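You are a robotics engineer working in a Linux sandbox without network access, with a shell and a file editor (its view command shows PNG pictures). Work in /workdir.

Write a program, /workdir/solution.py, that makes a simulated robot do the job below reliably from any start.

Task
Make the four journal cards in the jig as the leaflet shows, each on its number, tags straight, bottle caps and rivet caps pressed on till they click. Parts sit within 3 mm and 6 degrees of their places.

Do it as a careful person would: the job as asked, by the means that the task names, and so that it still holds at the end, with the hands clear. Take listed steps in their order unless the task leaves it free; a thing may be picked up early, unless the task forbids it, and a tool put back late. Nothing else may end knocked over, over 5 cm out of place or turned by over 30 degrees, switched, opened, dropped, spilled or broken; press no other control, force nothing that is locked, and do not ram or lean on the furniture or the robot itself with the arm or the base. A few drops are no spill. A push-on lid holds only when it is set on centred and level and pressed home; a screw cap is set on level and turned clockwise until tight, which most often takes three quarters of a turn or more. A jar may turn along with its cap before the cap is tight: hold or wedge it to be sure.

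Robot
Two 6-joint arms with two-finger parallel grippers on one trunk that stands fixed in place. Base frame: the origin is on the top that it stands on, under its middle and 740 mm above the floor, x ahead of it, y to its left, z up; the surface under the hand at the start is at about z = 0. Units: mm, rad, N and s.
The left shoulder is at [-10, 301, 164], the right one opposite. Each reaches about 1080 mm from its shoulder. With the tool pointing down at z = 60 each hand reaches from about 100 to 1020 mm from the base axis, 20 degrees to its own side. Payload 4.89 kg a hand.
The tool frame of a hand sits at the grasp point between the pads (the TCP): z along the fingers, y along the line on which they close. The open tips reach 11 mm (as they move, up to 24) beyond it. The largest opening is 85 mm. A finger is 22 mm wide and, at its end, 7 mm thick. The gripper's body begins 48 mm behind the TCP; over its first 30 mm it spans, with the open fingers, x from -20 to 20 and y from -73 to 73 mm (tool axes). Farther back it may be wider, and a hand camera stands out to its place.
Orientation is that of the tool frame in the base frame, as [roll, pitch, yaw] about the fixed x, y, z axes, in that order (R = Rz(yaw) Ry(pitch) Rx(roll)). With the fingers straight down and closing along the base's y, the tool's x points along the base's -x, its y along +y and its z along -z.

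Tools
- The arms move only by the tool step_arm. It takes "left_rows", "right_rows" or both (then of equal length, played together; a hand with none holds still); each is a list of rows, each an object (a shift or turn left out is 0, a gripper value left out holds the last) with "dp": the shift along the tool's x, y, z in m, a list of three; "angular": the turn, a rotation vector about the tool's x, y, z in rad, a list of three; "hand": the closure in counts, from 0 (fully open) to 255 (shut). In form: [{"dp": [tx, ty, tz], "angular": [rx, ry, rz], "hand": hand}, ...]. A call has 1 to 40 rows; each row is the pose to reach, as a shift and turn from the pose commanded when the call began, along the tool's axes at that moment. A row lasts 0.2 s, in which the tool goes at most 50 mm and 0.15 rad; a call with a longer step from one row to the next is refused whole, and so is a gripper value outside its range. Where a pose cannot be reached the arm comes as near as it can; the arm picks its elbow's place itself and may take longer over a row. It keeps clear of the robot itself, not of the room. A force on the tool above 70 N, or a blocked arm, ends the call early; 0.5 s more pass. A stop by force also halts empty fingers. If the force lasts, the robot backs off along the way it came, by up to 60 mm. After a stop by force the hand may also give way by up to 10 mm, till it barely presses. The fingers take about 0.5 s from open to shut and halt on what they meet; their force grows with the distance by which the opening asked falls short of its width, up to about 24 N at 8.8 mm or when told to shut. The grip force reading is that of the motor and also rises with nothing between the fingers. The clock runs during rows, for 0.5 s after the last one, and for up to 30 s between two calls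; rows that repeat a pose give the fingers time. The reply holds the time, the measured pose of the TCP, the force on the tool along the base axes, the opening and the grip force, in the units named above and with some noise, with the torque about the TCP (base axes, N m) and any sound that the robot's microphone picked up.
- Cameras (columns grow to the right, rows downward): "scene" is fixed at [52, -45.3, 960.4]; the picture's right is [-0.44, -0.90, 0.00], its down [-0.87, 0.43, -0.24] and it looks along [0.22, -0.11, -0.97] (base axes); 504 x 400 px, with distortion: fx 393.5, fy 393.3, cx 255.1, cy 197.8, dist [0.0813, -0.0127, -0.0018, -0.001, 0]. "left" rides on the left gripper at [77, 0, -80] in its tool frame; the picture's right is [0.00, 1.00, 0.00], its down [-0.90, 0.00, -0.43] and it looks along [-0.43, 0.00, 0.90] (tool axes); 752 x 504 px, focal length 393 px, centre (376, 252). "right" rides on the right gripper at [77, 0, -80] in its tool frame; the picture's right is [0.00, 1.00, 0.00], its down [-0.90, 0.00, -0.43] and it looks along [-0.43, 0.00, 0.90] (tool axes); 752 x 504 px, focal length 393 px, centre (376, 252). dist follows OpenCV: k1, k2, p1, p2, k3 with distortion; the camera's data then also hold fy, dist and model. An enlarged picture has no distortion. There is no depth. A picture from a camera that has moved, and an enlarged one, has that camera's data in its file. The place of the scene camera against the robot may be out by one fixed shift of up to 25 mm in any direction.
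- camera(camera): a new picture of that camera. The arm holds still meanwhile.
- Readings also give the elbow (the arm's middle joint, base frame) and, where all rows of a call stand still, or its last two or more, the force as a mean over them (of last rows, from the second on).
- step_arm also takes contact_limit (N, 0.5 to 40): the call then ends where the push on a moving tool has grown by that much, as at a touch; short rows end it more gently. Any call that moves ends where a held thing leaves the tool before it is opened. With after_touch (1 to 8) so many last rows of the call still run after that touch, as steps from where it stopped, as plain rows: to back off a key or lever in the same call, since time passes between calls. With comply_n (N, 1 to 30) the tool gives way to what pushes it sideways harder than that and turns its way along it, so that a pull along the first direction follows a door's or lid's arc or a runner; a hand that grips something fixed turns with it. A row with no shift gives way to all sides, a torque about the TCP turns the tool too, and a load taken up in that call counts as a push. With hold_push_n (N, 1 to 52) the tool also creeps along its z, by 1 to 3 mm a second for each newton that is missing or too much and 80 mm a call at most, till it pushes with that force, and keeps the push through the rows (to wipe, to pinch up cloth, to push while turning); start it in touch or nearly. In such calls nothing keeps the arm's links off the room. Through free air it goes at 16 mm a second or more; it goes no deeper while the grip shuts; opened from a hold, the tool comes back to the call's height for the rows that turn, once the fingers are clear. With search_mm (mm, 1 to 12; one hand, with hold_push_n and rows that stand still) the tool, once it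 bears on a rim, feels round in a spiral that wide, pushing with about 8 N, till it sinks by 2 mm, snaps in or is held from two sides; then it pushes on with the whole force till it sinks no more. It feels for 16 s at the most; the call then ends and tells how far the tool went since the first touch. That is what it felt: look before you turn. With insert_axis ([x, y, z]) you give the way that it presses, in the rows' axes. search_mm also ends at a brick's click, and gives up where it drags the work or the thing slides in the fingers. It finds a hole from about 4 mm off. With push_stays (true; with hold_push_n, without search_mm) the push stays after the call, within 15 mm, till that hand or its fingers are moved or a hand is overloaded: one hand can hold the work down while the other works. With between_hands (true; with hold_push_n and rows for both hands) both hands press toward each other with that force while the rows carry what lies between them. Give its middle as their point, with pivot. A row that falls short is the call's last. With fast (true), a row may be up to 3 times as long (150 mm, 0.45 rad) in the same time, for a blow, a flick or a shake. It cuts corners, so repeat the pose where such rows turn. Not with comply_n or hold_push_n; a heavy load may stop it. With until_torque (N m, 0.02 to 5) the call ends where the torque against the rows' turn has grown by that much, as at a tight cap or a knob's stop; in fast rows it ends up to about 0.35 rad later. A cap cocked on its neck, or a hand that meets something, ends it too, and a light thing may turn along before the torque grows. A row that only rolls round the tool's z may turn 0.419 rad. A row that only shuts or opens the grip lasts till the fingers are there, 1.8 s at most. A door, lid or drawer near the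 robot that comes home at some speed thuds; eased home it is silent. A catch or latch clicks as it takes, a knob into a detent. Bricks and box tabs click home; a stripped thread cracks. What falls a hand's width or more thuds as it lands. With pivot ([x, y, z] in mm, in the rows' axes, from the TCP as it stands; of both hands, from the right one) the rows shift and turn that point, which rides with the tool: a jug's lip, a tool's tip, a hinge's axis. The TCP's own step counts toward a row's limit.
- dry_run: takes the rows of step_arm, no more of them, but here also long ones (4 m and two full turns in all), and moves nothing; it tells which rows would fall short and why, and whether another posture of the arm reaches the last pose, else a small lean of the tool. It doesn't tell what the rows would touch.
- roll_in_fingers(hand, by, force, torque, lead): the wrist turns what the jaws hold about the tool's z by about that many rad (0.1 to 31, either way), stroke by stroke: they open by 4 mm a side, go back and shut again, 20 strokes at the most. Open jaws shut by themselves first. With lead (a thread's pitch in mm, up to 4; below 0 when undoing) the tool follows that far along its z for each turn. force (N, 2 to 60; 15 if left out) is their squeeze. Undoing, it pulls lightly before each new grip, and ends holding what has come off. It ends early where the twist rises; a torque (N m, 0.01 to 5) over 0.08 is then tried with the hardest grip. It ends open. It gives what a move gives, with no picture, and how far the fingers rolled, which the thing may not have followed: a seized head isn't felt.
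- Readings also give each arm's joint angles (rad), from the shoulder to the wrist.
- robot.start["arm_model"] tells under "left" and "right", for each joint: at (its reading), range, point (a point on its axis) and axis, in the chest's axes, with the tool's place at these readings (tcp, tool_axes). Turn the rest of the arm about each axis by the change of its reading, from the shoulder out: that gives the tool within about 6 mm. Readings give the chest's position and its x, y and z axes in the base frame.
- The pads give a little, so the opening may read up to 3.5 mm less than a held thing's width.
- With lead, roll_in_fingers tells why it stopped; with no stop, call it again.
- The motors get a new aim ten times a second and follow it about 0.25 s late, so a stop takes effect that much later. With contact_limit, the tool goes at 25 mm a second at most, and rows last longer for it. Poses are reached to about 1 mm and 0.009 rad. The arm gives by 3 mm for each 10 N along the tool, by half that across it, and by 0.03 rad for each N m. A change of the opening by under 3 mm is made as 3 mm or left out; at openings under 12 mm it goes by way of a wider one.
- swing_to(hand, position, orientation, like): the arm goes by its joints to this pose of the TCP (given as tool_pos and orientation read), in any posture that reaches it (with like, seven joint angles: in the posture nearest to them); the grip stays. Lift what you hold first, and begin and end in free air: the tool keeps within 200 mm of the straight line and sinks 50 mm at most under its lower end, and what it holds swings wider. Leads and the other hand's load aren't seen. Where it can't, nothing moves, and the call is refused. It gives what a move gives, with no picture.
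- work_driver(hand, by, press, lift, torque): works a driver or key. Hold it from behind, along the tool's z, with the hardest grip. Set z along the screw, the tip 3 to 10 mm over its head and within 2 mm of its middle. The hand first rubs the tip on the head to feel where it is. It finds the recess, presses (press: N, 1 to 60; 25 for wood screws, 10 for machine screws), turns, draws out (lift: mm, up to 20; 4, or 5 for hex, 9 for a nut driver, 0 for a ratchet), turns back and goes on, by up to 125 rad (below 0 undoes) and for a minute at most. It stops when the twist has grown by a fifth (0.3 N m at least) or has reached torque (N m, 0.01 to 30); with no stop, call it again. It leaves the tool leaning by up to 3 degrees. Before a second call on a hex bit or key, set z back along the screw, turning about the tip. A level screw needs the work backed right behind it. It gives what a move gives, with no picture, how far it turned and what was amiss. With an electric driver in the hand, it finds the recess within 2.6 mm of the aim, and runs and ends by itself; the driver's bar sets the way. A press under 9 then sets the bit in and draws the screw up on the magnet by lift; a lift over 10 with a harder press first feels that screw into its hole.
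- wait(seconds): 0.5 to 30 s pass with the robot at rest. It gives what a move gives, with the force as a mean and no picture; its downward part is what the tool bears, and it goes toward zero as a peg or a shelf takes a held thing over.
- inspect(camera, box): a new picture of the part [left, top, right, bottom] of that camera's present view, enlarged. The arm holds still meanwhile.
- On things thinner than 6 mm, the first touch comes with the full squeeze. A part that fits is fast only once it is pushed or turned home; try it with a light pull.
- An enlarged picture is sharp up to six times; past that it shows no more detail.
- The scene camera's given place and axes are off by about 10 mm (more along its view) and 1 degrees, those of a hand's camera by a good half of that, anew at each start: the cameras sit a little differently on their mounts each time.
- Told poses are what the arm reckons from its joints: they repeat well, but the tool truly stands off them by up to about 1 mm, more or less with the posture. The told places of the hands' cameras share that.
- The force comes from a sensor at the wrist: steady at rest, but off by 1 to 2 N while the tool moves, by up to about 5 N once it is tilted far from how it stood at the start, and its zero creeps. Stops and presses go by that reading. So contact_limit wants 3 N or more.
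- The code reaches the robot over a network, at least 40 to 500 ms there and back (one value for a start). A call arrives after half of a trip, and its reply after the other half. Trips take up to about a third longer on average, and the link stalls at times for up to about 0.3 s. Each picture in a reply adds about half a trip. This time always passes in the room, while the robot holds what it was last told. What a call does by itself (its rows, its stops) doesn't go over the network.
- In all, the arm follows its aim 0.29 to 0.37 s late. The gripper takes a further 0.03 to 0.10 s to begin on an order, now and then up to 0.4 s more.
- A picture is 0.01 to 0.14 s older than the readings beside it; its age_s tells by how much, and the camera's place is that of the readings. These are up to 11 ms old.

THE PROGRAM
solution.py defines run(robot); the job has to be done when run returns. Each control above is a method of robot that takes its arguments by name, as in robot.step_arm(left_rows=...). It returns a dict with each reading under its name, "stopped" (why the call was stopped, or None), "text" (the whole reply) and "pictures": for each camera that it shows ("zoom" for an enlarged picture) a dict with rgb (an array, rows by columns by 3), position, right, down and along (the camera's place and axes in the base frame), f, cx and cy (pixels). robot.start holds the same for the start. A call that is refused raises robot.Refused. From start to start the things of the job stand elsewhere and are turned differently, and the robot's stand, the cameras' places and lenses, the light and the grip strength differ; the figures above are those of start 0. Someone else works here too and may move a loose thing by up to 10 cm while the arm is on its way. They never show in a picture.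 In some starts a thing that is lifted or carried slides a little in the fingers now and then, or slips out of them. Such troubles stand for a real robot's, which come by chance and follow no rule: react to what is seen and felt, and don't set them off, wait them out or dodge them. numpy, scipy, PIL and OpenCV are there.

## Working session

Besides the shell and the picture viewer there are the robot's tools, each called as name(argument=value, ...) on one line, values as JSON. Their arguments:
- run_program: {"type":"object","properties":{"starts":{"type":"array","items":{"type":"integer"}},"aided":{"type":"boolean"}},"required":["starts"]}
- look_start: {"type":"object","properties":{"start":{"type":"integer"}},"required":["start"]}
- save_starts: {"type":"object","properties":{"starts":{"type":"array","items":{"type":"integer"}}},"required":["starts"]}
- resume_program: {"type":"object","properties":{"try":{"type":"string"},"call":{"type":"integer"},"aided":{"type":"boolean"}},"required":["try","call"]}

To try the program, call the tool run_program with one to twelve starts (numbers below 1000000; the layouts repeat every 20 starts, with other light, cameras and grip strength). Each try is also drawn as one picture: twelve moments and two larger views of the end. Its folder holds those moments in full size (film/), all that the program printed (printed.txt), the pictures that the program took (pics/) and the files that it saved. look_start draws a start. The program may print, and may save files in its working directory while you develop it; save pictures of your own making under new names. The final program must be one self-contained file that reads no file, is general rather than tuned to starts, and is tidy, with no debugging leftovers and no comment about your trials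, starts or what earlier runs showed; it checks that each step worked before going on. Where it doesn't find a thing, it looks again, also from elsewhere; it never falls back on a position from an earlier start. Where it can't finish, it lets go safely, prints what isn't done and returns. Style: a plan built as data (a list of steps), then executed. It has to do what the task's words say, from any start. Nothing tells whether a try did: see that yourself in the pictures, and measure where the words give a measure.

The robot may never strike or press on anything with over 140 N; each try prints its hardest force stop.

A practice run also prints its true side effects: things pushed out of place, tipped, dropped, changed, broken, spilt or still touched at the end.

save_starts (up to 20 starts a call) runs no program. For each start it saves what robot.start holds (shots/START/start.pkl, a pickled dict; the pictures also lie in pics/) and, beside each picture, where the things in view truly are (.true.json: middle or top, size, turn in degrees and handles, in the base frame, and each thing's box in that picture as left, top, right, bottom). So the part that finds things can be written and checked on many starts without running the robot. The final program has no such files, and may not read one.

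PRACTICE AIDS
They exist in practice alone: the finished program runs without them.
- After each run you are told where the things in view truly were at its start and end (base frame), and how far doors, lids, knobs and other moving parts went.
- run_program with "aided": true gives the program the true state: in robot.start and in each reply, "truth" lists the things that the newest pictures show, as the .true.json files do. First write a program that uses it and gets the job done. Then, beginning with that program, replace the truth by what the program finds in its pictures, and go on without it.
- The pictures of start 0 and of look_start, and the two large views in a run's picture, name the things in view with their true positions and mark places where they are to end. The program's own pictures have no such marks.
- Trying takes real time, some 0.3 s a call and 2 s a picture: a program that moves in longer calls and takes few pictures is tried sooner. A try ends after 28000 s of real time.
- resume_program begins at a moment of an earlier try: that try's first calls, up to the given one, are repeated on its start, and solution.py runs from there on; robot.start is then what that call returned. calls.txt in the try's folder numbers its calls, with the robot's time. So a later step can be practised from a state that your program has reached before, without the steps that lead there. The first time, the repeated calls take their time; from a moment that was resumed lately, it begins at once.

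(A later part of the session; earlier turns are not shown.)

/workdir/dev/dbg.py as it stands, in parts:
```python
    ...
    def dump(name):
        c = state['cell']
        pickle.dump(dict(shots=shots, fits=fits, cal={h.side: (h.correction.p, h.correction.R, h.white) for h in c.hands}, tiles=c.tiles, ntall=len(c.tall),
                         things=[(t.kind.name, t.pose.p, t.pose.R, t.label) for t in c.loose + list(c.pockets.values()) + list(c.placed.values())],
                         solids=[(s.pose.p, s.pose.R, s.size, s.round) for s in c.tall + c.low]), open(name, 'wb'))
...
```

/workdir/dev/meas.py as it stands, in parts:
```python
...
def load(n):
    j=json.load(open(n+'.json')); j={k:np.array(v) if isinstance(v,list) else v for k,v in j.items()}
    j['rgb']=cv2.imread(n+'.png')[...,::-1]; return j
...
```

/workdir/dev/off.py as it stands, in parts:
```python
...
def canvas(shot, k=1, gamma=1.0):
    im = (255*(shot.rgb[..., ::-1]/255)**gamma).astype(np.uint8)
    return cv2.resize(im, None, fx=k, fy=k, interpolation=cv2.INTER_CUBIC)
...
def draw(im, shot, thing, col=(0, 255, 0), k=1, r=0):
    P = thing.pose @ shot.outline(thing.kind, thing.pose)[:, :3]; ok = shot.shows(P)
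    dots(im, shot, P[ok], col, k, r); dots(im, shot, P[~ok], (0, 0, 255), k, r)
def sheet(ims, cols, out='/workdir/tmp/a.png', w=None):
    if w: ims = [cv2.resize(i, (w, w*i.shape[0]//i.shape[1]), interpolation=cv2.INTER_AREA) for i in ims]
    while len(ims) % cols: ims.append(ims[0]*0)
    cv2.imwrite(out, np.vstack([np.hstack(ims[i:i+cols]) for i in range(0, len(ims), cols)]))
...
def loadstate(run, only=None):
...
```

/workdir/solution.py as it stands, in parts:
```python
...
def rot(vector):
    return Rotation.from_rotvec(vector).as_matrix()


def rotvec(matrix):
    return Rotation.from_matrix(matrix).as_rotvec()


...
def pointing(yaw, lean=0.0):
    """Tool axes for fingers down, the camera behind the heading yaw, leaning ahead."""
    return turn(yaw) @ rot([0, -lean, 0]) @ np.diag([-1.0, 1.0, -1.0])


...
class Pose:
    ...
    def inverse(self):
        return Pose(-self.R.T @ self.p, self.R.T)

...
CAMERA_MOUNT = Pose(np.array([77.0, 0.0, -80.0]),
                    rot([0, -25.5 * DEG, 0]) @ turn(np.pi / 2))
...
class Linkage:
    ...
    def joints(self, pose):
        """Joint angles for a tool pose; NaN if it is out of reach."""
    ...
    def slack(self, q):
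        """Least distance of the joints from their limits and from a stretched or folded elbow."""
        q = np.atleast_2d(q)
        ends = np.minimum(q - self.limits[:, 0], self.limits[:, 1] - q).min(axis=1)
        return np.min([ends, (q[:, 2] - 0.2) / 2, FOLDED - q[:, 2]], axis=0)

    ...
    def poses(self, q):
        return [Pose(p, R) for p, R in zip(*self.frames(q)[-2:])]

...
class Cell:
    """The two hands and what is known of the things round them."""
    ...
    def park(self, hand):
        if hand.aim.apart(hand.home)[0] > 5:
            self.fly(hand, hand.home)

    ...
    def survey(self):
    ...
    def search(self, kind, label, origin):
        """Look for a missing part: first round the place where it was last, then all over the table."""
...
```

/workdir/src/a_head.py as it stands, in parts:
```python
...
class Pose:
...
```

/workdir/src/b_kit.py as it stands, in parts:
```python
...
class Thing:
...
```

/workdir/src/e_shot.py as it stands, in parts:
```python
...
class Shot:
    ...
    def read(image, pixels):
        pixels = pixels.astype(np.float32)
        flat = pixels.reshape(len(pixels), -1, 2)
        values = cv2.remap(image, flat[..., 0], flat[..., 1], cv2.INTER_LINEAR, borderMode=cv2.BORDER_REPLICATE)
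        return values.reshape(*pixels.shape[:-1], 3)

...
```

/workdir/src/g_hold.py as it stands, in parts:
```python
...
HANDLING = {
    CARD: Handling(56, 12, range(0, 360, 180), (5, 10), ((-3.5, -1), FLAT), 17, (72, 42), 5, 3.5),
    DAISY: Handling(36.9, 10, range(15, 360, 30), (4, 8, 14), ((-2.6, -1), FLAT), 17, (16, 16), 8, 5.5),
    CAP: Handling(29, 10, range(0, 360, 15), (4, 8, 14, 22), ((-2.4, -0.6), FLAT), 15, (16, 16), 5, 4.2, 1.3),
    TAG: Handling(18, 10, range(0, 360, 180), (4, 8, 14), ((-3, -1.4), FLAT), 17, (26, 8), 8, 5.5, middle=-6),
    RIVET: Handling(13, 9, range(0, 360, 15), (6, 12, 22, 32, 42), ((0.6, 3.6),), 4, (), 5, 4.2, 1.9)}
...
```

```bash
cd /workdir; show(){ sed -n "/$2/,/$3/p" runs/019_start$1/log.txt | uniq -f2 | cut -c1-250 | sed 's/  */ /g' | head -${4:-30}; echo; }; show 0 "== bottle cap on card 8" "== tag on card 8" 60; show 4 "== card 5" "== card 3"; show 4 "== daisy on card 8" "== daisy on card 5" 30
```

```text
[209 357s] == bottle cap on card 8
[209 357s] choose left 330 [ 4. -2.4] spin 0
[215 370s] locate True bottle cap [ 452.86 -403.75 15. ] yaw -90.0 tilt 0.0 was [ 453.64 -404.1 15. ] shares [0.87, 0.88, 0.83] shots [64, 65] TRUE navy bottle cap [316.0, -403.0, 19.0] yaw -90.0 tilt 0
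[218 376s] feel 4 False settled [-0.37 -0.02 0.59] 2 end [-0.39 0.12 0.26] z 37.5 F [ 0. -0.8 0.1]
[220 380s] taken gap 29.2
[224 385s] gauge d_tool [ 0.57 0.8 -1.7 ] rot [-5.09 -0.67 0.35] shares [0.62, 0.89] shot 67 base [ 381.58 -104.47 20. ] 0.79 carried [382.77 -82.75 60.46] yaw -89.7 tilt 5.5 TRUE navy bottle cap [316.0, -403.0, 19.0] yaw -90.0 tilt 0
[227 390s] feel 7 True settled [-0.17 -0.24 -0.57] 2 end [ 0.23 -0.44 5.93] z 51.3 F [-0.2 -1.2 1.3]
[229 391s] gauge d_tool [ 0.11 0.16 -0.02] rot [-0. -0. 0.] shares [0.88] shot 68 base [382.77 -82.75 60.46] 0.89 carried [383.96 -84.66 60.63] yaw -90.1 tilt 0.3 TRUE navy bottle cap [316.0, -403.0, 19.0] yaw -90.0 tilt 0
[235 400s] feel 7 True settled [-1.08 0.08 0.43] 5 end [ 0.02 -0.02 5.63] z 51.0 F [ 0.2 -1.1 1.3]
[238 403s] seated True [-0.02 0.27 1.3 ] yaw 0.0 tilt 0.0 share 0.84 shot 69 TRUE navy bottle cap [316.0, -403.0, 19.0] yaw -90.0 tilt 0
[241 409s] heard snap
[241 409s] feel 20 True settled [-0.25 0.35 0.27] 1 end [ 0.25 -0.45 13.67] z 58.0 F [ 0. -0.6 2.8]
[242 411s] == bottle cap on card 5
[242 411s] choose left 315 [ 4. -2.4] spin 0
[247 418s] locate True bottle cap [ 385.09 -403.8 15. ] yaw -90.0 tilt 0.0 was [ 385.7 -404.23 15. ] shares [0.84, 0.84, 0.85] shots [70, 71] TRUE navy bottle cap [316.0, -403.0, 19.0] yaw -90.0 tilt 0
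[252 426s] feel 4 False settled [-0.35 -0.05 0.19] 4 end [-0.06 -0.06 -0.04] z 37.2 F [ 0.3 -1.1 0.1]
[254 430s] taken gap 28.4
[258 434s] gauge d_tool [ 0.02 0.74 -1.71] rot [-6.18 -0.94 0.41] shares [0.53, 0.85] shot 73 base [ 382.26 -214.94 20. ] 0.61 carried [ 383. -193.74 61.6 ] yaw -89.7 tilt 6.2 TRUE navy bottle cap [316.0, -403.0, 19.0] yaw -90.0 tilt 0
[260 438s] feel 7 True settled [-0.33 -0.28 0.12] 1 end [-0.73 -0.28 6.52] z 51.6 F [-0.1 -1. 0.9]
[262 439s] gauge d_tool [ 0.13 0.25 -0.03] rot [-0. -0. 0.] shares [0.87] shot 74 base [ 383. -193.74 61.6 ] 0.85 carried [ 384.26 -195.79 61.03] yaw -90.0 tilt 0.3 TRUE navy bottle cap [316.0, -403.0, 19.0] yaw -90.0 tilt 0
[264 443s] feel 7 True settled [-0.07 0.03 -0.48] 1 end [-0.07 -0.17 6.62] z 51.7 F [ 0. -1.2 1. ]
[266 445s] gauge d_tool [ 0.06 -0.05 0. ] rot [-0. 0. -0.] shares [0.88] shot 75 base [ 384.26 -195.79 61.03] 0.87 carried [ 383.66 -195.81 61.03] yaw -90.0 tilt 0.3 TRUE navy bottle cap [316.0, -403.0, 19.0] yaw -90.0 tilt 0
[271 452s] feel 7 True settled [-0.06 -0.29 -0.18] 4 end [ 0.14 -0.49 6.42] z 51.5 F [-0.6 -1.1 0.5]
[273 453s] gauge d_tool [-0.04 -0.25 0.03] rot [-0. -0. 0.] shares [0.86] shot 76 base [ 383.66 -195.81 61.03] 0.88 carried [ 385.06 -195.57 61.23] yaw -90.0 tilt 0.3 TRUE navy bottle cap [316.0, -403.0, 19.0] yaw -90.0 tilt 0
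[277 459s] feel 7 True settled [ 0.23 -0.04 0.52] 3 end [0.43 0.06 6.62] z 51.7 F [-0.3 -0.9 1.1]
[279 461s] gauge d_tool [ 0.2 0.46 -0.06] rot [-0. 0. -0.] shares [0.87] shot 77 base [ 385.06 -195.57 61.23] 0.86 carried [ 385.03 -195.45 61.43] yaw -90.0 tilt 0.3 TRUE navy bottle cap [316.0, -403.0, 19.0] yaw -90.0 tilt 0
[281 464s] feel 7 True settled [-0.2 0.27 -0.38] 1 end [ 0.2 -0.23 6.72] z 51.8 F [-0.3 -1.1 0.8]
[283 466s] gauge d_tool [-0.03 -0.06 0.01] rot [-0. 0. -0.] shares [0.86] shot 78 base [ 385.03 -195.45 61.43] 0.87 carried [ 384.86 -194.23 60.83] yaw -90.0 tilt 0.3 TRUE navy bottle cap [316.0, -403.0, 19.0] yaw -90.0 tilt 0
[285 470s] feel 7 True settled [ 0.34 0.19 -0.08] 1 end [0.64 0.09 6.52] z 51.6 F [-0.1 -1. 1.1]
[287 471s] !! TROUBLE Trouble the bottle cap does not go down into its place | gap 28.4 at [ 386.7 -197.1 81.7]
[287 471s] !! TROUBLE Trouble the left arm has no free way | gap 28.4 at [ 386.7 -197.1 81.7]
[290 476s] search found bottle cap [ 393.27 -204.84 22. ] yaw -0.0 tilt 0.0 TRUE navy bottle cap [316.0, -403.0, 19.0] yaw -90.0 tilt 0 shot 80
[290 476s] !! TROUBLE Trouble neither hand can get at the bottle cap | gap 85.1 at [ 340.1 -196.7 132.6]
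[290 476s] choose right 0 [14. -2.4] spin 30
[295 490s] locate True bottle cap [ 315.83 -403.54 15. ] yaw -90.0 tilt 0.0 was [ 317.65 -403.91 15. ] shares [0.82, 0.82, 0.61] shots [81, 82] TRUE navy bottle cap [316.0, -403.0, 19.0] yaw -90.0 tilt 0
[300 498s] feel 4 False settled [-0.03 0.1 0.37] 4 end [-0.53 -0.11 0.45] z 38.6 F [-0.3 -0.4 -0.1]
[302 502s] taken gap 29.5
[306 506s] gauge d_tool [ 0.45 -1.18 -1.62] rot [ 5.54 -0.87 -1.37] shares [0.55, 0.87] shot 84 base [ 380.76 -214.94 20. ] 0.86 carried [ 375.69 -187.97 59.86] yaw -59.9 tilt 5.6 TRUE navy bottle cap [377.0, -188.0, 64.0] yaw -60.0 tilt 5
[313 515s] feel 7 True settled [-0.3 0.38 -0.12] 6 end [0.4 0.28 6.38] z 52.9 F [-0.9 -1.1 1.1]
[315 517s] gauge d_tool [-1.64 0.27 -1.33] rot [ -2.75 -24.98 -1.79] shares [0.38, 0.88] shot 85 base [ 375.69 -187.97 59.86] 0.87 carried [ 377.23 -192.79 60.96] yaw -60.8 tilt 25.1 TRUE navy bottle cap [377.0, -191.0, 64.0] yaw -64.0 tilt 
[318 522s] feel 7 True settled [0.19 0.06 1.49] 2 end [ 0.59 0.26 10.99] z 54.9 F [0.2 1.2 2.1]
[320 524s] gauge d_tool [ 0.35 -0.14 0.07] rot [-0. -0. -0.] shares [0.77] shot 86 base [ 377.23 -192.79 60.96] 0.88 carried [ 381.1 -199.2 63.73] yaw -59.8 tilt 0.5 TRUE navy bottle cap [382.0, -199.0, 67.0] yaw -63.0 tilt 3
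[323 528s] feel 7 True settled [ 0.09 -0.39 1.09] 2 end [ 0.19 -0.29 10.29] z 54.2 F [0.3 0.4 1.1]
[325 530s] gauge d_tool [ 0.14 -0.26 0.01] rot [ 0. -0. 0.] shares [0.66] shot 87 base [ 381.1 -199.2 63.73] 0.77 carried [ 382.73 -198.97 63.41] yaw -59.9 tilt 0.2 TRUE navy bottle cap [383.0, -199.0, 67.0] yaw -63.0 tilt 6
[327 533s] feel 7 True settled [0.3 0.21 1.09] 1 end [0.3 0.31 7.69] z 51.6 F [-0.7 0.4 1. ]
[329 535s] gauge d_tool [-0.23 0.3 -0.03] rot [ 0. -0. 0.] shares [0.55] shot 88 base [ 382.73 -198.97 63.41] 0.66 carried [ 381.2 -199.63 62.41] yaw -59.9 tilt 0.2 TRUE navy bottle cap [382.0, -200.0, 66.0] yaw -63.0 tilt 9
[331 538s] feel 7 True settled [-0.13 -0.35 -0.21] 1 end [-0.23 0.05 7.39] z 51.3 F [0.1 0.4 2.1]
[333 540s] gauge d_tool [-0.73 -0.18 -0.03] rot [-0.02 -8.9 -0.41] shares [0.55, 0.86] shot 89 base [ 381.2 -199.63 62.41] 0.55 carried [ 382.39 -199.64 62.38] yaw -59.9 tilt 8.8 TRUE navy bottle cap [382.0, -199.0, 66.0] yaw -63.0 tilt 9
[335 542s] feel 7 True settled [-0.18 -0.29 0.75] 1 end [ 0.02 -0.29 9.25] z 52.1 F [0.2 0.2 2.3]
[337 544s] !! TROUBLE Trouble the bottle cap does not go down into its place | gap 29.2 at [ 387.7 -211.4 81.7]
[338 548s] STOP stopped in row 9 (right hand): the arm was blocked (forearm on something outside); the commanded pose is now the measured one
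[338 548s] !! TROUBLE Trouble the right arm did not get to its pose (stopped in row 9 (right hand): the arm was blocked (forearm on something outside); the commanded pose is now the measured one) | gap 29.2 at [ 334.8 -307.6 80.9]
[370 619s] search found bottle cap [ 335.6 -302.33 2. ] yaw 0.0 tilt 0.0 TRUE navy bottle cap [336.0, -302.0, 10.0] yaw -112.0 tilt 25 shot 104
[370 619s] choose right 270 [ 0. -2.4] spin -225
[376 631s] locate True bottle cap [ 335.32 -298.89 9. ] yaw 0.0 tilt 0.0 was [ 335.6 -302.33 2. ] shares [0.43, 0.47, 0.42, 0.43, 0.46, 0.43] shots [105, 106] TRUE navy bottle cap [336.0, -302.0, 10.0] yaw -112.0 tilt 25
[376 631s] choose right 270 [ 0. -2.4] spin -225
[380 636s] locate True bottle cap [ 335.03 -298.86 9. ] yaw -0.0 tilt 0.0 was [ 335.32 -298.89 9. ] shares [0.5, 0.46, 0.48, 0.45, 0.5, 0.46] shots [107, 108] TRUE navy bottle cap [336.0, -302.0, 10.0] yaw -112.0 tilt 25
[382 641s] feel 4 False settled [ 0.17 -0.24 -0.19] 1 end [ 0.07 -0.04 0.71] z 31.5 F [-0.2 -0.4 1.7]
[384 645s] taken gap 28.8
[388 650s] gauge d_tool [-2.41 0.03 0.19] rot [ -0.48 -20.44 -0.21] shares [0.41, 0.68] shot 110 base [ 380.38 -214.82 20. ] 0.77 carried [ 382.73 -196.51 58.43] yaw 45.3 tilt 20.4 TRUE navy bottle cap [383.0, -197.0, 60.0] yaw -69.0 tilt 

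[73 135s] == card 5
[73 135s] choose left 180 [ 0. -3.5] spin 0
[77 139s] locate True card 5 [203.69 134.4 17. ] yaw -85.0 tilt 0.0 was [203.63 134.63 17. ] shares [0.93, 0.93, 0.89] shots [29, 30] TRUE number five card [204.0, 134.0, 23.0] yaw -85.0 tilt 0
[79 143s] feel 4 False settled [ 0.11 -0.2 0.08] 1 end [-0.39 0.3 0.18] z 34.2 F [0.3 0.4 0.1]
[81 147s] STOP stopped in row 6 (left hand): the held thing left the tool; the commanded pose is now the measured one
[81 147s] !! TROUBLE Dropped the card 5 is not in the fingers | gap 49.2 at [203.6 134.2 81.9]
[84 152s] search found card 5 [208.84 136.28 22. ] yaw -83.5 tilt 0.0 TRUE number five card [211.0, 134.0, 23.0] yaw -84.0 tilt 0 shot 31
[84 152s] choose left 180 [-10. -3.5] spin 0
[88 158s] locate True card 5 [210.49 135.1 17. ] yaw -83.5 tilt 0.0 was [208.84 136.28 22. ] shares [0.78, 0.78, 0.78] shots [32, 33] TRUE number five card [211.0, 134.0, 23.0] yaw -84.0 tilt 0
[88 158s] choose left 180 [-10. 0.3] spin 0
[92 162s] locate True card 5 [210.32 135.17 17. ] yaw -83.5 tilt 0.0 was [210.49 135.1 17. ] shares [0.62, 0.65, 0.0, 0.0, 0.42, 0.28] shots [34, 35] TRUE number five card [211.0, 134.0, 23.0] yaw -84.0 tilt 0
[98 171s] feel 4 False settled [0.33 0.73 0.14] 5 end [0.65 0.29 0.1 ] z 38.7 F [-0.2 1.2 -0.3]
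[100 174s] taken gap 54.8
[104 180s] gauge d_tool [ 0.58 -1.05 -4.2 ] rot [6.25 1.15 0.93] shares [0.45, 0.61] shot 37 base [ 380.93 -213.22 12. ] 0.85 carried [ 382.25 -208.49 64.23] yaw -90.1 tilt 6.2 TRUE number five card [380.0, -210.0, 72.0] yaw -90.0 tilt 14
[107 184s] feel 7 False settled [-0.25 -0.08 -0.09] 2 end [0.35 0.12 1.61] z 37.7 F [-0.4 1.7 4.1]
[110 188s] seated True [-0.23 0.6 0. ] yaw 0.0 tilt 0.0 share 0.75 shot 38 TRUE number five card [381.0, -215.0, 26.0] yaw -90.0 tilt 0
[110 188s] == card 3

[153 243s] == daisy on card 8
[153 243s] choose right 135 [-4. -2.6] spin 0
[159 255s] locate True daisy yellow [ 279.69 -353.07 17. ] yaw -94.2 tilt 0.0 was [ 280.6 -351.22 17. ] shares [0.96, 0.96, 0.96] shots [49, 50] TRUE yellow daisy [281.0, -353.0, 19.0] yaw -94.0 tilt 0
[165 263s] feel 4 False settled [-0.07 0.82 0.42] 5 end [-0.6 0.83 0.2 ] z 38.4 F [-0.3 -0.1 0.9]
[167 267s] taken gap 36.8
[172 273s] gauge d_tool [-0.1 0.86 -0.01] rot [-0.12 -0. 1.64] shares [0.62] shot 52 base [ 381.5 -103.71 20. ] 0.66 carried [383.67 -82.11 60.6 ] yaw -91.9 tilt 0.3 TRUE yellow daisy [383.0, -80.0, 63.0] yaw -90.0 tilt 3
[176 279s] feel 7 True settled [ 0.45 0.06 -0.4 ] 3 end [0.75 0.16 7.1 ] z 50.0 F [-0.3 -0.3 -0.1]
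[178 281s] gauge d_tool [ 0.15 -0.17 -2.49] rot [ 1.21 9.22 -2.03] shares [0.43, 0.86] shot 53 base [383.67 -82.11 60.6 ] 0.62 carried [383.13 -83.22 62.8 ] yaw -88.4 tilt 9.3 TRUE yellow daisy [382.0, -81.0, 65.0] yaw -88.0 tilt 9
[180 284s] feel 7 True settled [ 0.25 0.29 -0.21] 1 end [0.45 0.29 8.19] z 48.6 F [-0.4 0.3 0.3]
[182 286s] gauge d_tool [-0.03 0.32 -0.68] rot [0.63 2.59 0.05] shares [0.66, 0.88] shot 54 base [383.13 -83.22 62.8 ] 0.86 carried [380.5 -85.6 63.77] yaw -90.9 tilt 2.9 TRUE yellow daisy [380.0, -84.0, 66.0] yaw -91.0 tilt 3
[184 289s] feel 7 True settled [0.37 0.1 0.47] 1 end [0.47 0.2 8.47] z 48.1 F [-0.6 0.5 0.6]
[186 291s] gauge d_tool [-0.83 0.11 0.12] rot [-0.03 0.01 -0.25] shares [0.6] shot 55 base [380.5 -85.6 63.77] 0.88 carried [381.99 -86.44 64.05] yaw -90.5 tilt 0.3 TRUE yellow daisy [381.0, -86.0, 67.0] yaw -91.0 tilt 3
[192 299s] feel 7 True settled [-0.79 -0.04 -0.63] 5 end [-0.69 0.26 8.17] z 47.8 F [-1. 0. 0.]
[194 300s] gauge d_tool [ 0.05 -0.28 -0.02] rot [-0.11 0.03 -0.8 ] shares [0.56] shot 56 base [381.99 -86.44 64.05] 0.6 carried [378.25 -86.18 64.36] yaw -89.7 tilt 0.3 TRUE yellow daisy [377.0, -86.0, 67.0] yaw -91.0 tilt 3
[200 308s] feel 7 True settled [-0.3 -0.01 0.07] 5 end [-0.8 0.49 7.77] z 47.4 F [-0.6 0.4 0.8]
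[202 310s] gauge d_tool [ 1.06 0.17 -1.21] rot [2.35 3.05 0.95] shares [0.52, 0.89] shot 57 base [378.25 -86.18 64.36] 0.56 carried [378.61 -86.43 65.02] yaw -91.9 tilt 4.1 TRUE yellow daisy [378.0, -85.0, 67.0] yaw -92.0 tilt 4
[204 314s] feel 7 True settled [-0.3 0.19 -0.02] 1 end [-0. 0.09 9.88] z 48.3 F [-0.3 0.2 2. ]
[206 315s] !! TROUBLE Trouble the daisy yellow does not go down into its place | gap 36.8 at [378.8 -91.6 81.5]
[207 319s] right hand out of reach, approached as far as the arm can: row 13 (row 13: the arm would meet the robot's body; short by 14.0 mm and 0.0 rad)
[207 319s] !! TROUBLE Trouble the right arm did not get to its pose (out of reach) | gap 36.8 at [ 285. -354.2 81.7]
[236 372s] search found daisy yellow [ 288.55 -350.91 2. ] yaw -90.8 tilt 0.0 TRUE yellow daisy [289.0, -351.0, 18.0] yaw -91.0 tilt 23 shot 71
[236 372s] !! TROUBLE Trouble neither hand can get at the daisy yellow | gap 84.8 at [ 320.7 -331.2 282.8]
[236 372s] == FAILED daisy on card 8 neither hand can get at the daisy yellow
[236 372s] == daisy on card 5
```

```bash
cd /workdir; show(){ sed -n "/$2/,/$3/p" runs/019_start$1/log.txt | uniq -f2 | cut -c1-270 | sed 's/  */ /g' | head -${4:-30}; echo; }; show 5 "== tag on card 3" "== tag on card 9" 40 | grep -v "feel 4"; show 6 "== daisy on card 8" "taken" ; show 9 "== card 5" "== card 3" 30;  show 9 "== rivet cap on card 8" "taken" 12; show 11 "== card 9" "== daisy" 12
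```

```text
[292 529s] == tag on card 3
[292 529s] choose right 180 [-4 -3] spin 0
[296 535s] locate True tag [ 368.91 -152.81 17. ] yaw -95.8 tilt 0.0 was [ 368.86 -152.69 17. ] shares [0.96, 0.96, 0.96] shots [79, 80] TRUE wish tag [369.0, -153.0, 19.0] yaw -96.0 tilt 0
[300 544s] taken gap 18.0
[304 549s] gauge d_tool [-0.54 0.23 -0.04] rot [-0.01 -0. 0.18] shares [0.87] shot 82 base [ 288.68 -304.13 20. ] 0.98 carried [ 274.21 -324.23 60.11] yaw -90.0 tilt 0.1 TRUE wish tag [274.0, -325.0, 62.0] yaw -90.0 tilt 2
[306 553s] feel 7 True settled [ 0.05 -0.05 -0.5 ] 1 end [ 0.55 -0.15 4.7 ] z 47.9 F [-0.6 0.6 1.8]
[309 557s] seated False [ 0.34 -0.35 0. ] yaw -3.5 tilt 0.0 share 0.97 shot 83 TRUE wish tag [274.0, -327.0, 25.0] yaw -93.0 tilt 0
[313 562s] locate True tag [ 273.36 -327.21 23. ] yaw -93.4 tilt 0.0 was [ 273.37 -327.5 23. ] shares [0.96, 0.96, 0.96] shots [84, 85] TRUE wish tag [274.0, -327.0, 25.0] yaw -93.0 tilt 0
[313 562s] seated False [ 0.06 -0.36 -0. ] yaw -3.5 tilt 0.0 share 0.96 shot 85 TRUE wish tag [274.0, -327.0, 25.0] yaw -93.0 tilt 0
[313 562s] !! TROUBLE Trouble the tag did not settle in its place | gap 25.2 at [ 274.2 -318.6 81.8]
[313 562s] choose right 180 [-4. 0.3] spin 0
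[317 566s] locate True tag [ 273.47 -327.57 23. ] yaw -93.4 tilt 0.0 was [ 273.36 -327.21 23. ] shares [0.96, 0.96, 0.96] shots [86, 87] TRUE wish tag [274.0, -327.0, 25.0] yaw -93.0 tilt 0
[321 575s] !! TROUBLE Trouble the fingers did not close squarely on the tag | gap 28.0 at [ 275.3 -320. 49.8]
[322 577s] choose right 0 [4. 0.3] spin 0
[326 586s] locate True tag [ 272.19 -327.28 23. ] yaw -96.8 tilt 0.0 was [ 273.47 -327.57 23. ] shares [0.81, 0.79, 0.74] shots [88, 89] TRUE wish tag [272.0, -328.0, 25.0] yaw -96.0 tilt 0
[329 593s] STOP stopped in row 2 (right hand): the held thing left the tool; the commanded pose is now the measured one
[330 595s] !! TROUBLE Trouble the fingers did not close squarely on the tag | gap 27.6 at [ 274.3 -319.4 50.4]
[332 598s] choose right 0 [4. 0.3] spin 0
[336 602s] locate True tag [ 272.1 -327.27 23. ] yaw -95.9 tilt 0.0 was [ 272.19 -327.28 23. ] shares [0.96, 0.96, 0.96] shots [90, 91] TRUE wish tag [272.0, -328.0, 25.0] yaw -96.0 tilt 0
[340 611s] !! TROUBLE Trouble the fingers did not close squarely on the tag | gap 27.6 at [ 274.6 -319.2 50.6]
[341 613s] choose right 180 [-4. 0.3] spin 0
[345 621s] locate True tag [ 271.99 -327.65 23. ] yaw -96.3 tilt 0.0 was [ 272.1 -327.27 23. ] shares [0.95, 0.95, 0.95] shots [92, 93] TRUE wish tag [272.0, -328.0, 25.0] yaw -96.0 tilt 0
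[349 630s] !! TROUBLE Trouble the fingers did not close squarely on the tag | gap 28.0 at [ 271.3 -319.8 51.3]
[350 632s] choose right 180 [-4. 0.3] spin 0
[354 636s] locate True tag [ 273.04 -327.81 23. ] yaw -96.1 tilt 0.0 was [ 271.99 -327.65 23. ] shares [0.96, 0.96, 0.96] shots [94, 95] TRUE wish tag [273.0, -328.0, 25.0] yaw -96.0 tilt 0
[357 643s] STOP stopped in row 2 (right hand): the held thing left the tool; the commanded pose is now the measured one
[358 644s] !! TROUBLE Trouble the fingers did not close squarely on the tag | gap 28.0 at [ 274.4 -319.7 50.4]
[360 648s] choose right 0 [4. 0.3] spin 0
[364 657s] locate True tag [ 272.08 -327.48 23. ] yaw -95.4 tilt 0.0 was [ 273.04 -327.81 23. ] shares [0.95, 0.96, 0.95] shots [96, 97] TRUE wish tag [272.0, -328.0, 25.0] yaw -95.0 tilt 0
[367 664s] STOP stopped in row 3 (right hand): the held thing left the tool; the commanded pose is now the measured one
[369 667s] taken gap 15.2
[373 671s] gauge d_tool [2.32 0.14 0.49] rot [-3.07 11.34 -4.97] shares [0.34, 0.5] shot 99 base [ 289.64 -304.13 20. ] 0.97 carried [ 273.2 -323.22 53.96] yaw -84.3 tilt 11.6 TRUE wish tag [274.0, -328.0, 25.0] yaw -94.0 tilt 0
[375 677s] !! TROUBLE Dropped the tag is not in the fingers | gap 12.4 at [ 277.5 -315.9 51.5]

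[136 251s] == daisy on card 8
[136 251s] choose right 285 [14. -2.6] spin 0
[141 265s] locate False daisy yellow [ 241.29 -340.73 17. ] yaw -85.8 tilt 0.0 was [ 241.85 -338.07 17. ] shares [0.42, 0.45, 0.0, 0.0, 0.4, 0.31] shots [44, 45] TRUE yellow daisy [241.0, -340.0, 19.0] yaw -86.0 tilt 0
[141 265s] !! TROUBLE Trouble the daisy yellow is not where it was | gap 47.1 at [ 252.3 -334.2 81.7]
[165 313s] search found daisy yellow [ 241.27 -342.49 12. ] yaw -86.0 tilt 0.0 TRUE yellow daisy [241.0, -340.0, 19.0] yaw -86.0 tilt 0 shot 57
[165 313s] choose right 285 [14. -2.6] spin 0
[169 322s] locate True daisy yellow [ 241.36 -340.65 17. ] yaw -85.8 tilt 0.0 was [ 241.27 -342.49 12. ] shares [0.95, 0.96, 0.94] shots [58, 59] TRUE yellow daisy [241.0, -340.0, 19.0] yaw -86.0 tilt 0
[169 322s] choose right 285 [14. -2.6] spin 0
[173 326s] locate True daisy yellow [ 241.4 -340.57 17. ] yaw -85.9 tilt 0.0 was [ 241.36 -340.65 17. ] shares [0.95, 0.95, 0.94] shots [60, 61] TRUE yellow daisy [241.0, -340.0, 19.0] yaw -86.0 tilt 0
[176 332s] feel 4 False settled [ 0.35 0.04 -0.73] 2 end [ 0.5 0.05 -0.1 ] z 39.1 F [-0.1 0.2 -0.2]
[178 336s] taken gap 36.8

[72 154s] == card 5
[72 154s] choose right 180 [ 0. -3.5] spin 0
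[76 159s] locate False card 5 [279.2 -52.55 17. ] yaw -93.9 tilt 0.0 was [278.19 -51.98 17. ] shares [0.43, 0.51, 0.0, 0.0, 0.42, 0.42] shots [29, 30] TRUE number five card [280.0, -52.0, 23.0] yaw -94.0 tilt 0
[76 159s] !! TROUBLE Trouble the card 5 is not where it was | gap 68.0 at [278.8 -52.3 81.6]
[80 165s] search found card 5 [279.95 -44.15 2. ] yaw -94.0 tilt 0.0 TRUE number five card [280.0, -52.0, 23.0] yaw -94.0 tilt 0 shot 32
[80 165s] !! TROUBLE Trouble neither hand can get at the card 5 | gap 84.8 at [ 279.5 -158.8 264.8]
[80 165s] == FAILED card 5 neither hand can get at the card 5
[80 165s] == card 3

[231 408s] == rivet cap on card 8
[231 408s] choose right 30 [0. 0.6] spin 105
[235 414s] locate True rivet cap [ 495.83 -409.75 -0.86] yaw -0.1 tilt 6.9 was [ 495.57 -408.96 4. ] shares [0.57, 0.75] shots [68, 69] TRUE brass rivet cap [567.0, -673.0, 5.0] yaw -81.0 tilt 0
[235 414s] choose right 75 [-6. 0.6] spin 105
[239 419s] locate True rivet cap [ 495.54 -410.17 0. ] yaw -0.1 tilt 0.0 was [ 495.83 -409.75 -0.86] shares [0.93, 0.93, 0.93] shots [70, 71] TRUE brass rivet cap [567.0, -673.0, 5.0] yaw -81.0 tilt 0
[239 419s] choose right 30 [0. 0.6] spin 105
[243 425s] locate True rivet cap [ 495.41 -410.39 0. ] yaw -0.1 tilt 0.0 was [ 495.54 -410.17 0. ] shares [0.9, 0.92, 0.75] shots [72, 73] TRUE brass rivet cap [567.0, -673.0, 5.0] yaw -81.0 tilt 0
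[249 435s] feel 4 False settled [0.19 0.29 0.41] 5 end [0.19 0.19 0.51] z 25.4 F [ 0.1 -0.2 0.7]
[251 439s] taken gap 12.8

[97 200s] == card 9
[97 200s] choose right 180 [5. 0.3] spin 0
[101 206s] locate True card 9 [ 272.74 -266. 17. ] yaw -88.1 tilt 0.0 was [ 272.25 -265.88 17. ] shares [0.97, 0.98, 0.97] shots [34, 35] TRUE number nine card [273.0, -266.0, 23.0] yaw -88.0 tilt 0
[103 210s] feel 4 False settled [0.03 0.08 0.17] 1 end [-0.04 0.1 -0.07] z 37.8 F [0.5 0.1 0.5]
[104 212s] STOP stopped in row 2 (right hand): the held thing left the tool; the commanded pose is now the measured one
[105 214s] !! TROUBLE Trouble the fingers did not close squarely on the card 9 | gap 68.8 at [ 272.7 -265.8 38.1]
[106 216s] choose right 0 [-5. 0.3] spin 0
[110 224s] locate True card 9 [ 268.91 -266.11 17. ] yaw -89.1 tilt 0.0 was [ 272.74 -266. 17. ] shares [0.83, 0.86, 0.83] shots [36, 37] TRUE number nine card [269.0, -266.0, 23.0] yaw -89.0 tilt 0
[110 224s] !! TROUBLE Trouble neither hand can get at the card 9 | gap 68.8 at [ 272.4 -269.5 82.4]
[110 224s] == FAILED card 9 neither hand can get at the card 9
[110 224s] == daisy on card 8
```

```bash
cd /workdir; sed -n '/== tag on card 3/,/== tag on card 9/p' runs/019_start5/log.txt | grep "feel 4" | cut -c1-140; python - <<'E'
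exec(open('/workdir/dev/off.py').read())
ims=[]
for run,ids in (('019_start6',[44,45]),('019_start9',[29,30]),('019_start4',[51,52]),('019_start0',[70,72,73])):
    st,hands,shots=loadstate(run, ids)
    for i in ids:
        im=canvas(shots[i],1,0.8)
        f=[f for f in st['fits'] if i in f[1]]
        K={k.name:k for k in HANDLING}
        for x in f[:2]:
            if x[0] in K: draw(im,shots[i],Thing(K[x[0]],Pose(x[3],x[4])),r=1)
        ims.append(im)
sheet(ims,3,w=600)
E
```

```text
[298 540s]   feel 4 False settled [ 0.35  0.23 -0.86] 1 end [ 0.01 -0.34 -0.48] z 38.7 F [-0.3  0.6  0.4]
[319 571s]   feel 4 False settled [ 0.04 -0.33 -0.28] 1 end [ 0.28  0.5  -0.4 ] z 47.8 F [-0.6  0.4  0.4]
[328 591s]   feel 4 False settled [ 0.13 -0.28 -0.88] 1 end [ 0.2   0.24 -0.3 ] z 47.9 F [0.1 0.7 0.3]
[338 607s]   feel 4 False settled [-0.16 -0.1   0.42] 1 end [ 0.11  0.32 -0.1 ] z 48.1 F [-0.3  0.2  0.3]
[347 625s]   feel 4 False settled [0.3  0.19 0.22] 1 end [-0.54 -0.09 -0.3 ] z 47.9 F [-0.2  0.6  0.7]
[356 641s]   feel 4 False settled [-0.32  0.04 -0.08] 1 end [-0.16  0.87 -0.1 ] z 48.1 F [-0.1  0.6  0.4]
[366 662s]   feel 4 False settled [ 0.14 -0.2   0.32] 1 end [-0.2   0.12 -0.3 ] z 47.9 F [-0.3  0.4  0.5]
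```

View /workdir/tmp/a.png

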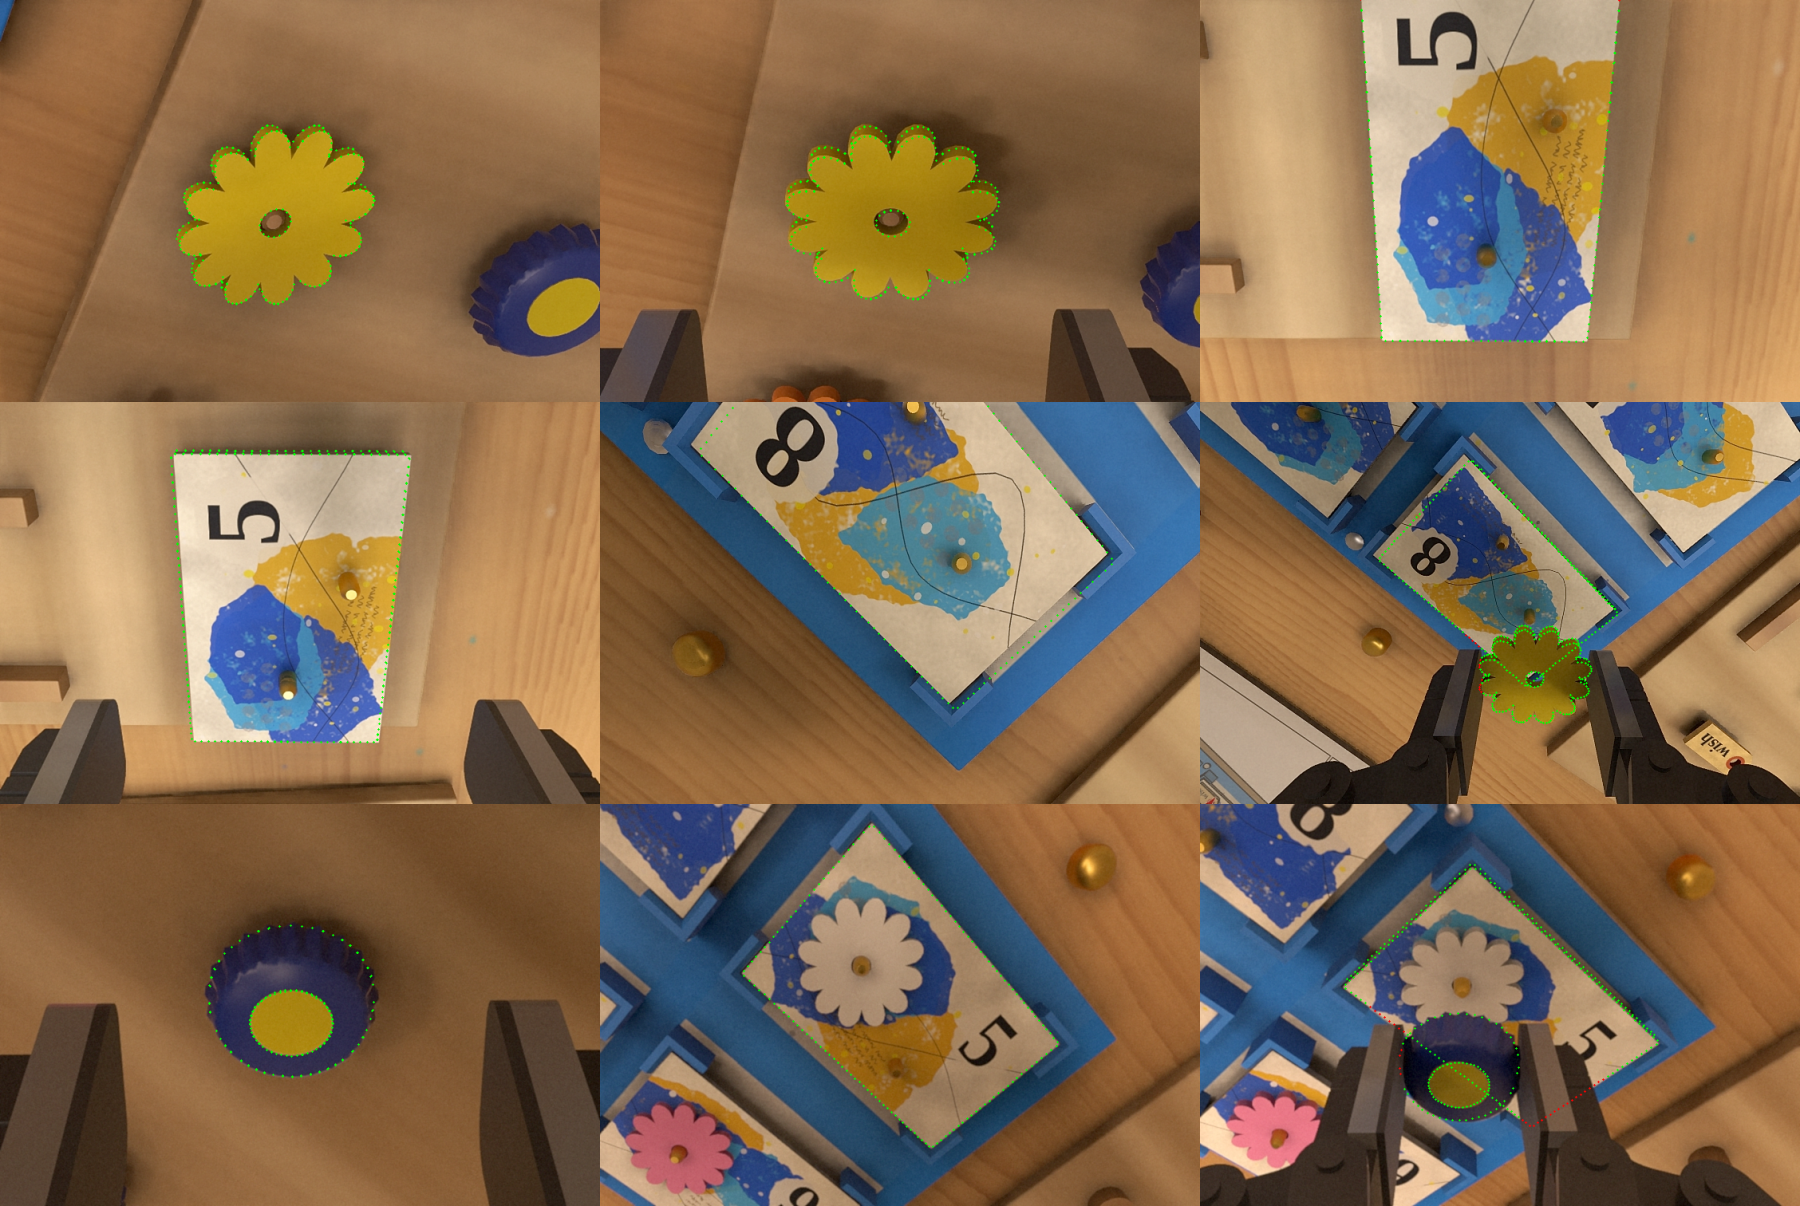

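```bash
cd /workdir; python - <<'E'
exec(open('/workdir/dev/off.py').read())
for k in range(12):
    st=pickle.load(open(f'runs/019_start{k}/state.pkl','rb'))
    d=[]
    for s in st['shots']:
        T=Pose(*s['tool']); C=Pose(*s['told']); m=T.inverse()@C
        d.append(np.r_[m.p, rotvec(CAMERA_MOUNT.R.T@m.R)*1000])
    d=np.array(d); d-=np.median(d,axis=0)
    e=np.linalg.norm(d[:,:3],axis=1); a=np.linalg.norm(d[:,3:],axis=1)
    print(k,'mm',np.percentile(e,[50,90,100]),'mrad',np.percentile(a,[50,90,100]), {6:(e[44:46],a[44:46]),9:(e[29:31],a[29:31]),4:(e[51:53],a[51:53])}.get(k,''))
E
cat runs/019_start6/pics/141_zoom.json | head -c 600; ls runs/019_start6/pics | sed -n 90,96p
cat src/*.py dev/dbg.py > solution.py; cat > /tmp/study.py <<'E'

def _run(robot):
    import re
    cell = Cell(robot); cell.survey(); cell.park(cell.active)
    rng = np.random.default_rng(int(abs(robot.start['right_tool_pos'][0])*10))
    out = []
    def dry(hand, qs):
        steps = [hand.aim.inverse() @ p for p in hand.arm.poses(qs)]
        rows = [{'dp': (s.p/1000).tolist(), 'angular': rotvec(s.R).tolist()} for s in steps]
        try: t = robot.dry_run(**{hand.side + '_rows': rows})['text']
        except robot.Refused as e: t = 'REFUSED ' + str(e)
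        m = re.search(r'\(row (\d+): ([^;]*);', t)
        return (int(m.group(1)) - 1, m.group(2)) if m else (None, t[:40])
    while len(out) < 150:
        hand = cell.hands[int(rng.random() < 0.65)]
        p = np.array([rng.uniform(20, 330), rng.uniform(-560, -50) if hand.side == 'left' else rng.uniform(-700, 300), rng.choice([30, 45, 82, 150, 250])])
        R = rot(np.r_[rng.normal(0, 0.3, 2), 0]) @ pointing(rng.uniform(0, 6.28))
        qa, qb = hand.arm.joints(Pose(p + [200, 60, 0], R)), hand.arm.joints(Pose(p, R))
        if not (np.minimum(qb - hand.arm.limits[:, 0], hand.arm.limits[:, 1] - qb).min() > 0.03 and hand.arm.slack(qa)[0] > 0.05 and np.abs(qa - qb).max() < 1.5): continue
        q0 = hand.arm.joints(hand.aim); pre = q0 + np.linspace(0, 1, 9)[1:, None]*(qa - q0)
        qs = qa + np.linspace(0, 1, 17)[1:, None]*(qb - qa)
        n, why = dry(hand, np.vstack([pre, qs]))
        if n is None: out.append((hand.side, qb, None, why)); continue
        if n < 9: continue
        n -= 8; fine = qs[n-1] + np.linspace(0, 1, 17)[1:, None]*(qs[n] - qs[n-1])
        m, why = dry(hand, np.vstack([pre, qs[:n], fine]))
        if m is None: continue
        al = np.vstack([pre, qs[:n], fine]); out.append((hand.side, al[m-1], al[m], why))
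    pickle.dump(out, open('dry.pkl', 'wb'))
E
cat /tmp/study.py >> solution.py
```

```text
0 mm [0.38 0.99 1.34] mrad [2.46 3.42 5.79] 
1 mm [0.59 0.9  1.08] mrad [1.01 1.7  2.66] 
2 mm [0.53 0.83 1.16] mrad [1.49 2.2  3.33] 
3 mm [0.43 1.13 1.42] mrad [1.54 2.41 5.33] 
4 mm [0.65 0.94 1.38] mrad [1.41 2.5  3.91] (array([0.32, 0.65]), array([0.37, 0.5 ]))
5 mm [0.32 0.55 1.22] mrad [1.45 2.25 3.93] 
6 mm [0.37 1.17 1.51] mrad [1.46 2.31 3.64] (array([0.31, 0.51]), array([2.89, 3.64]))
7 mm [0.47 0.87 1.16] mrad [1.45 2.05 3.1 ] 
8 mm [0.32 0.67 1.43] mrad [1.41 2.23 3.1 ] 
9 mm [0.32 0.59 1.27] mrad [1.41 2.36 3.91] (array([0.26, 0.59]), array([0.99, 1.65]))
10 mm [0.31 0.74 1.37] mrad [1.35 2.27 3.37] 
11 mm [0.27 0.67 1.22] mrad [1.4  2.13 3.72] 
156_zoom.png
158_zoom.json
158_zoom.png
163_zoom.json
163_zoom.png
167_zoom.json
167_zoom.pngcat: runs/019_start6/pics/141_zoom.json: No such file or directory
```

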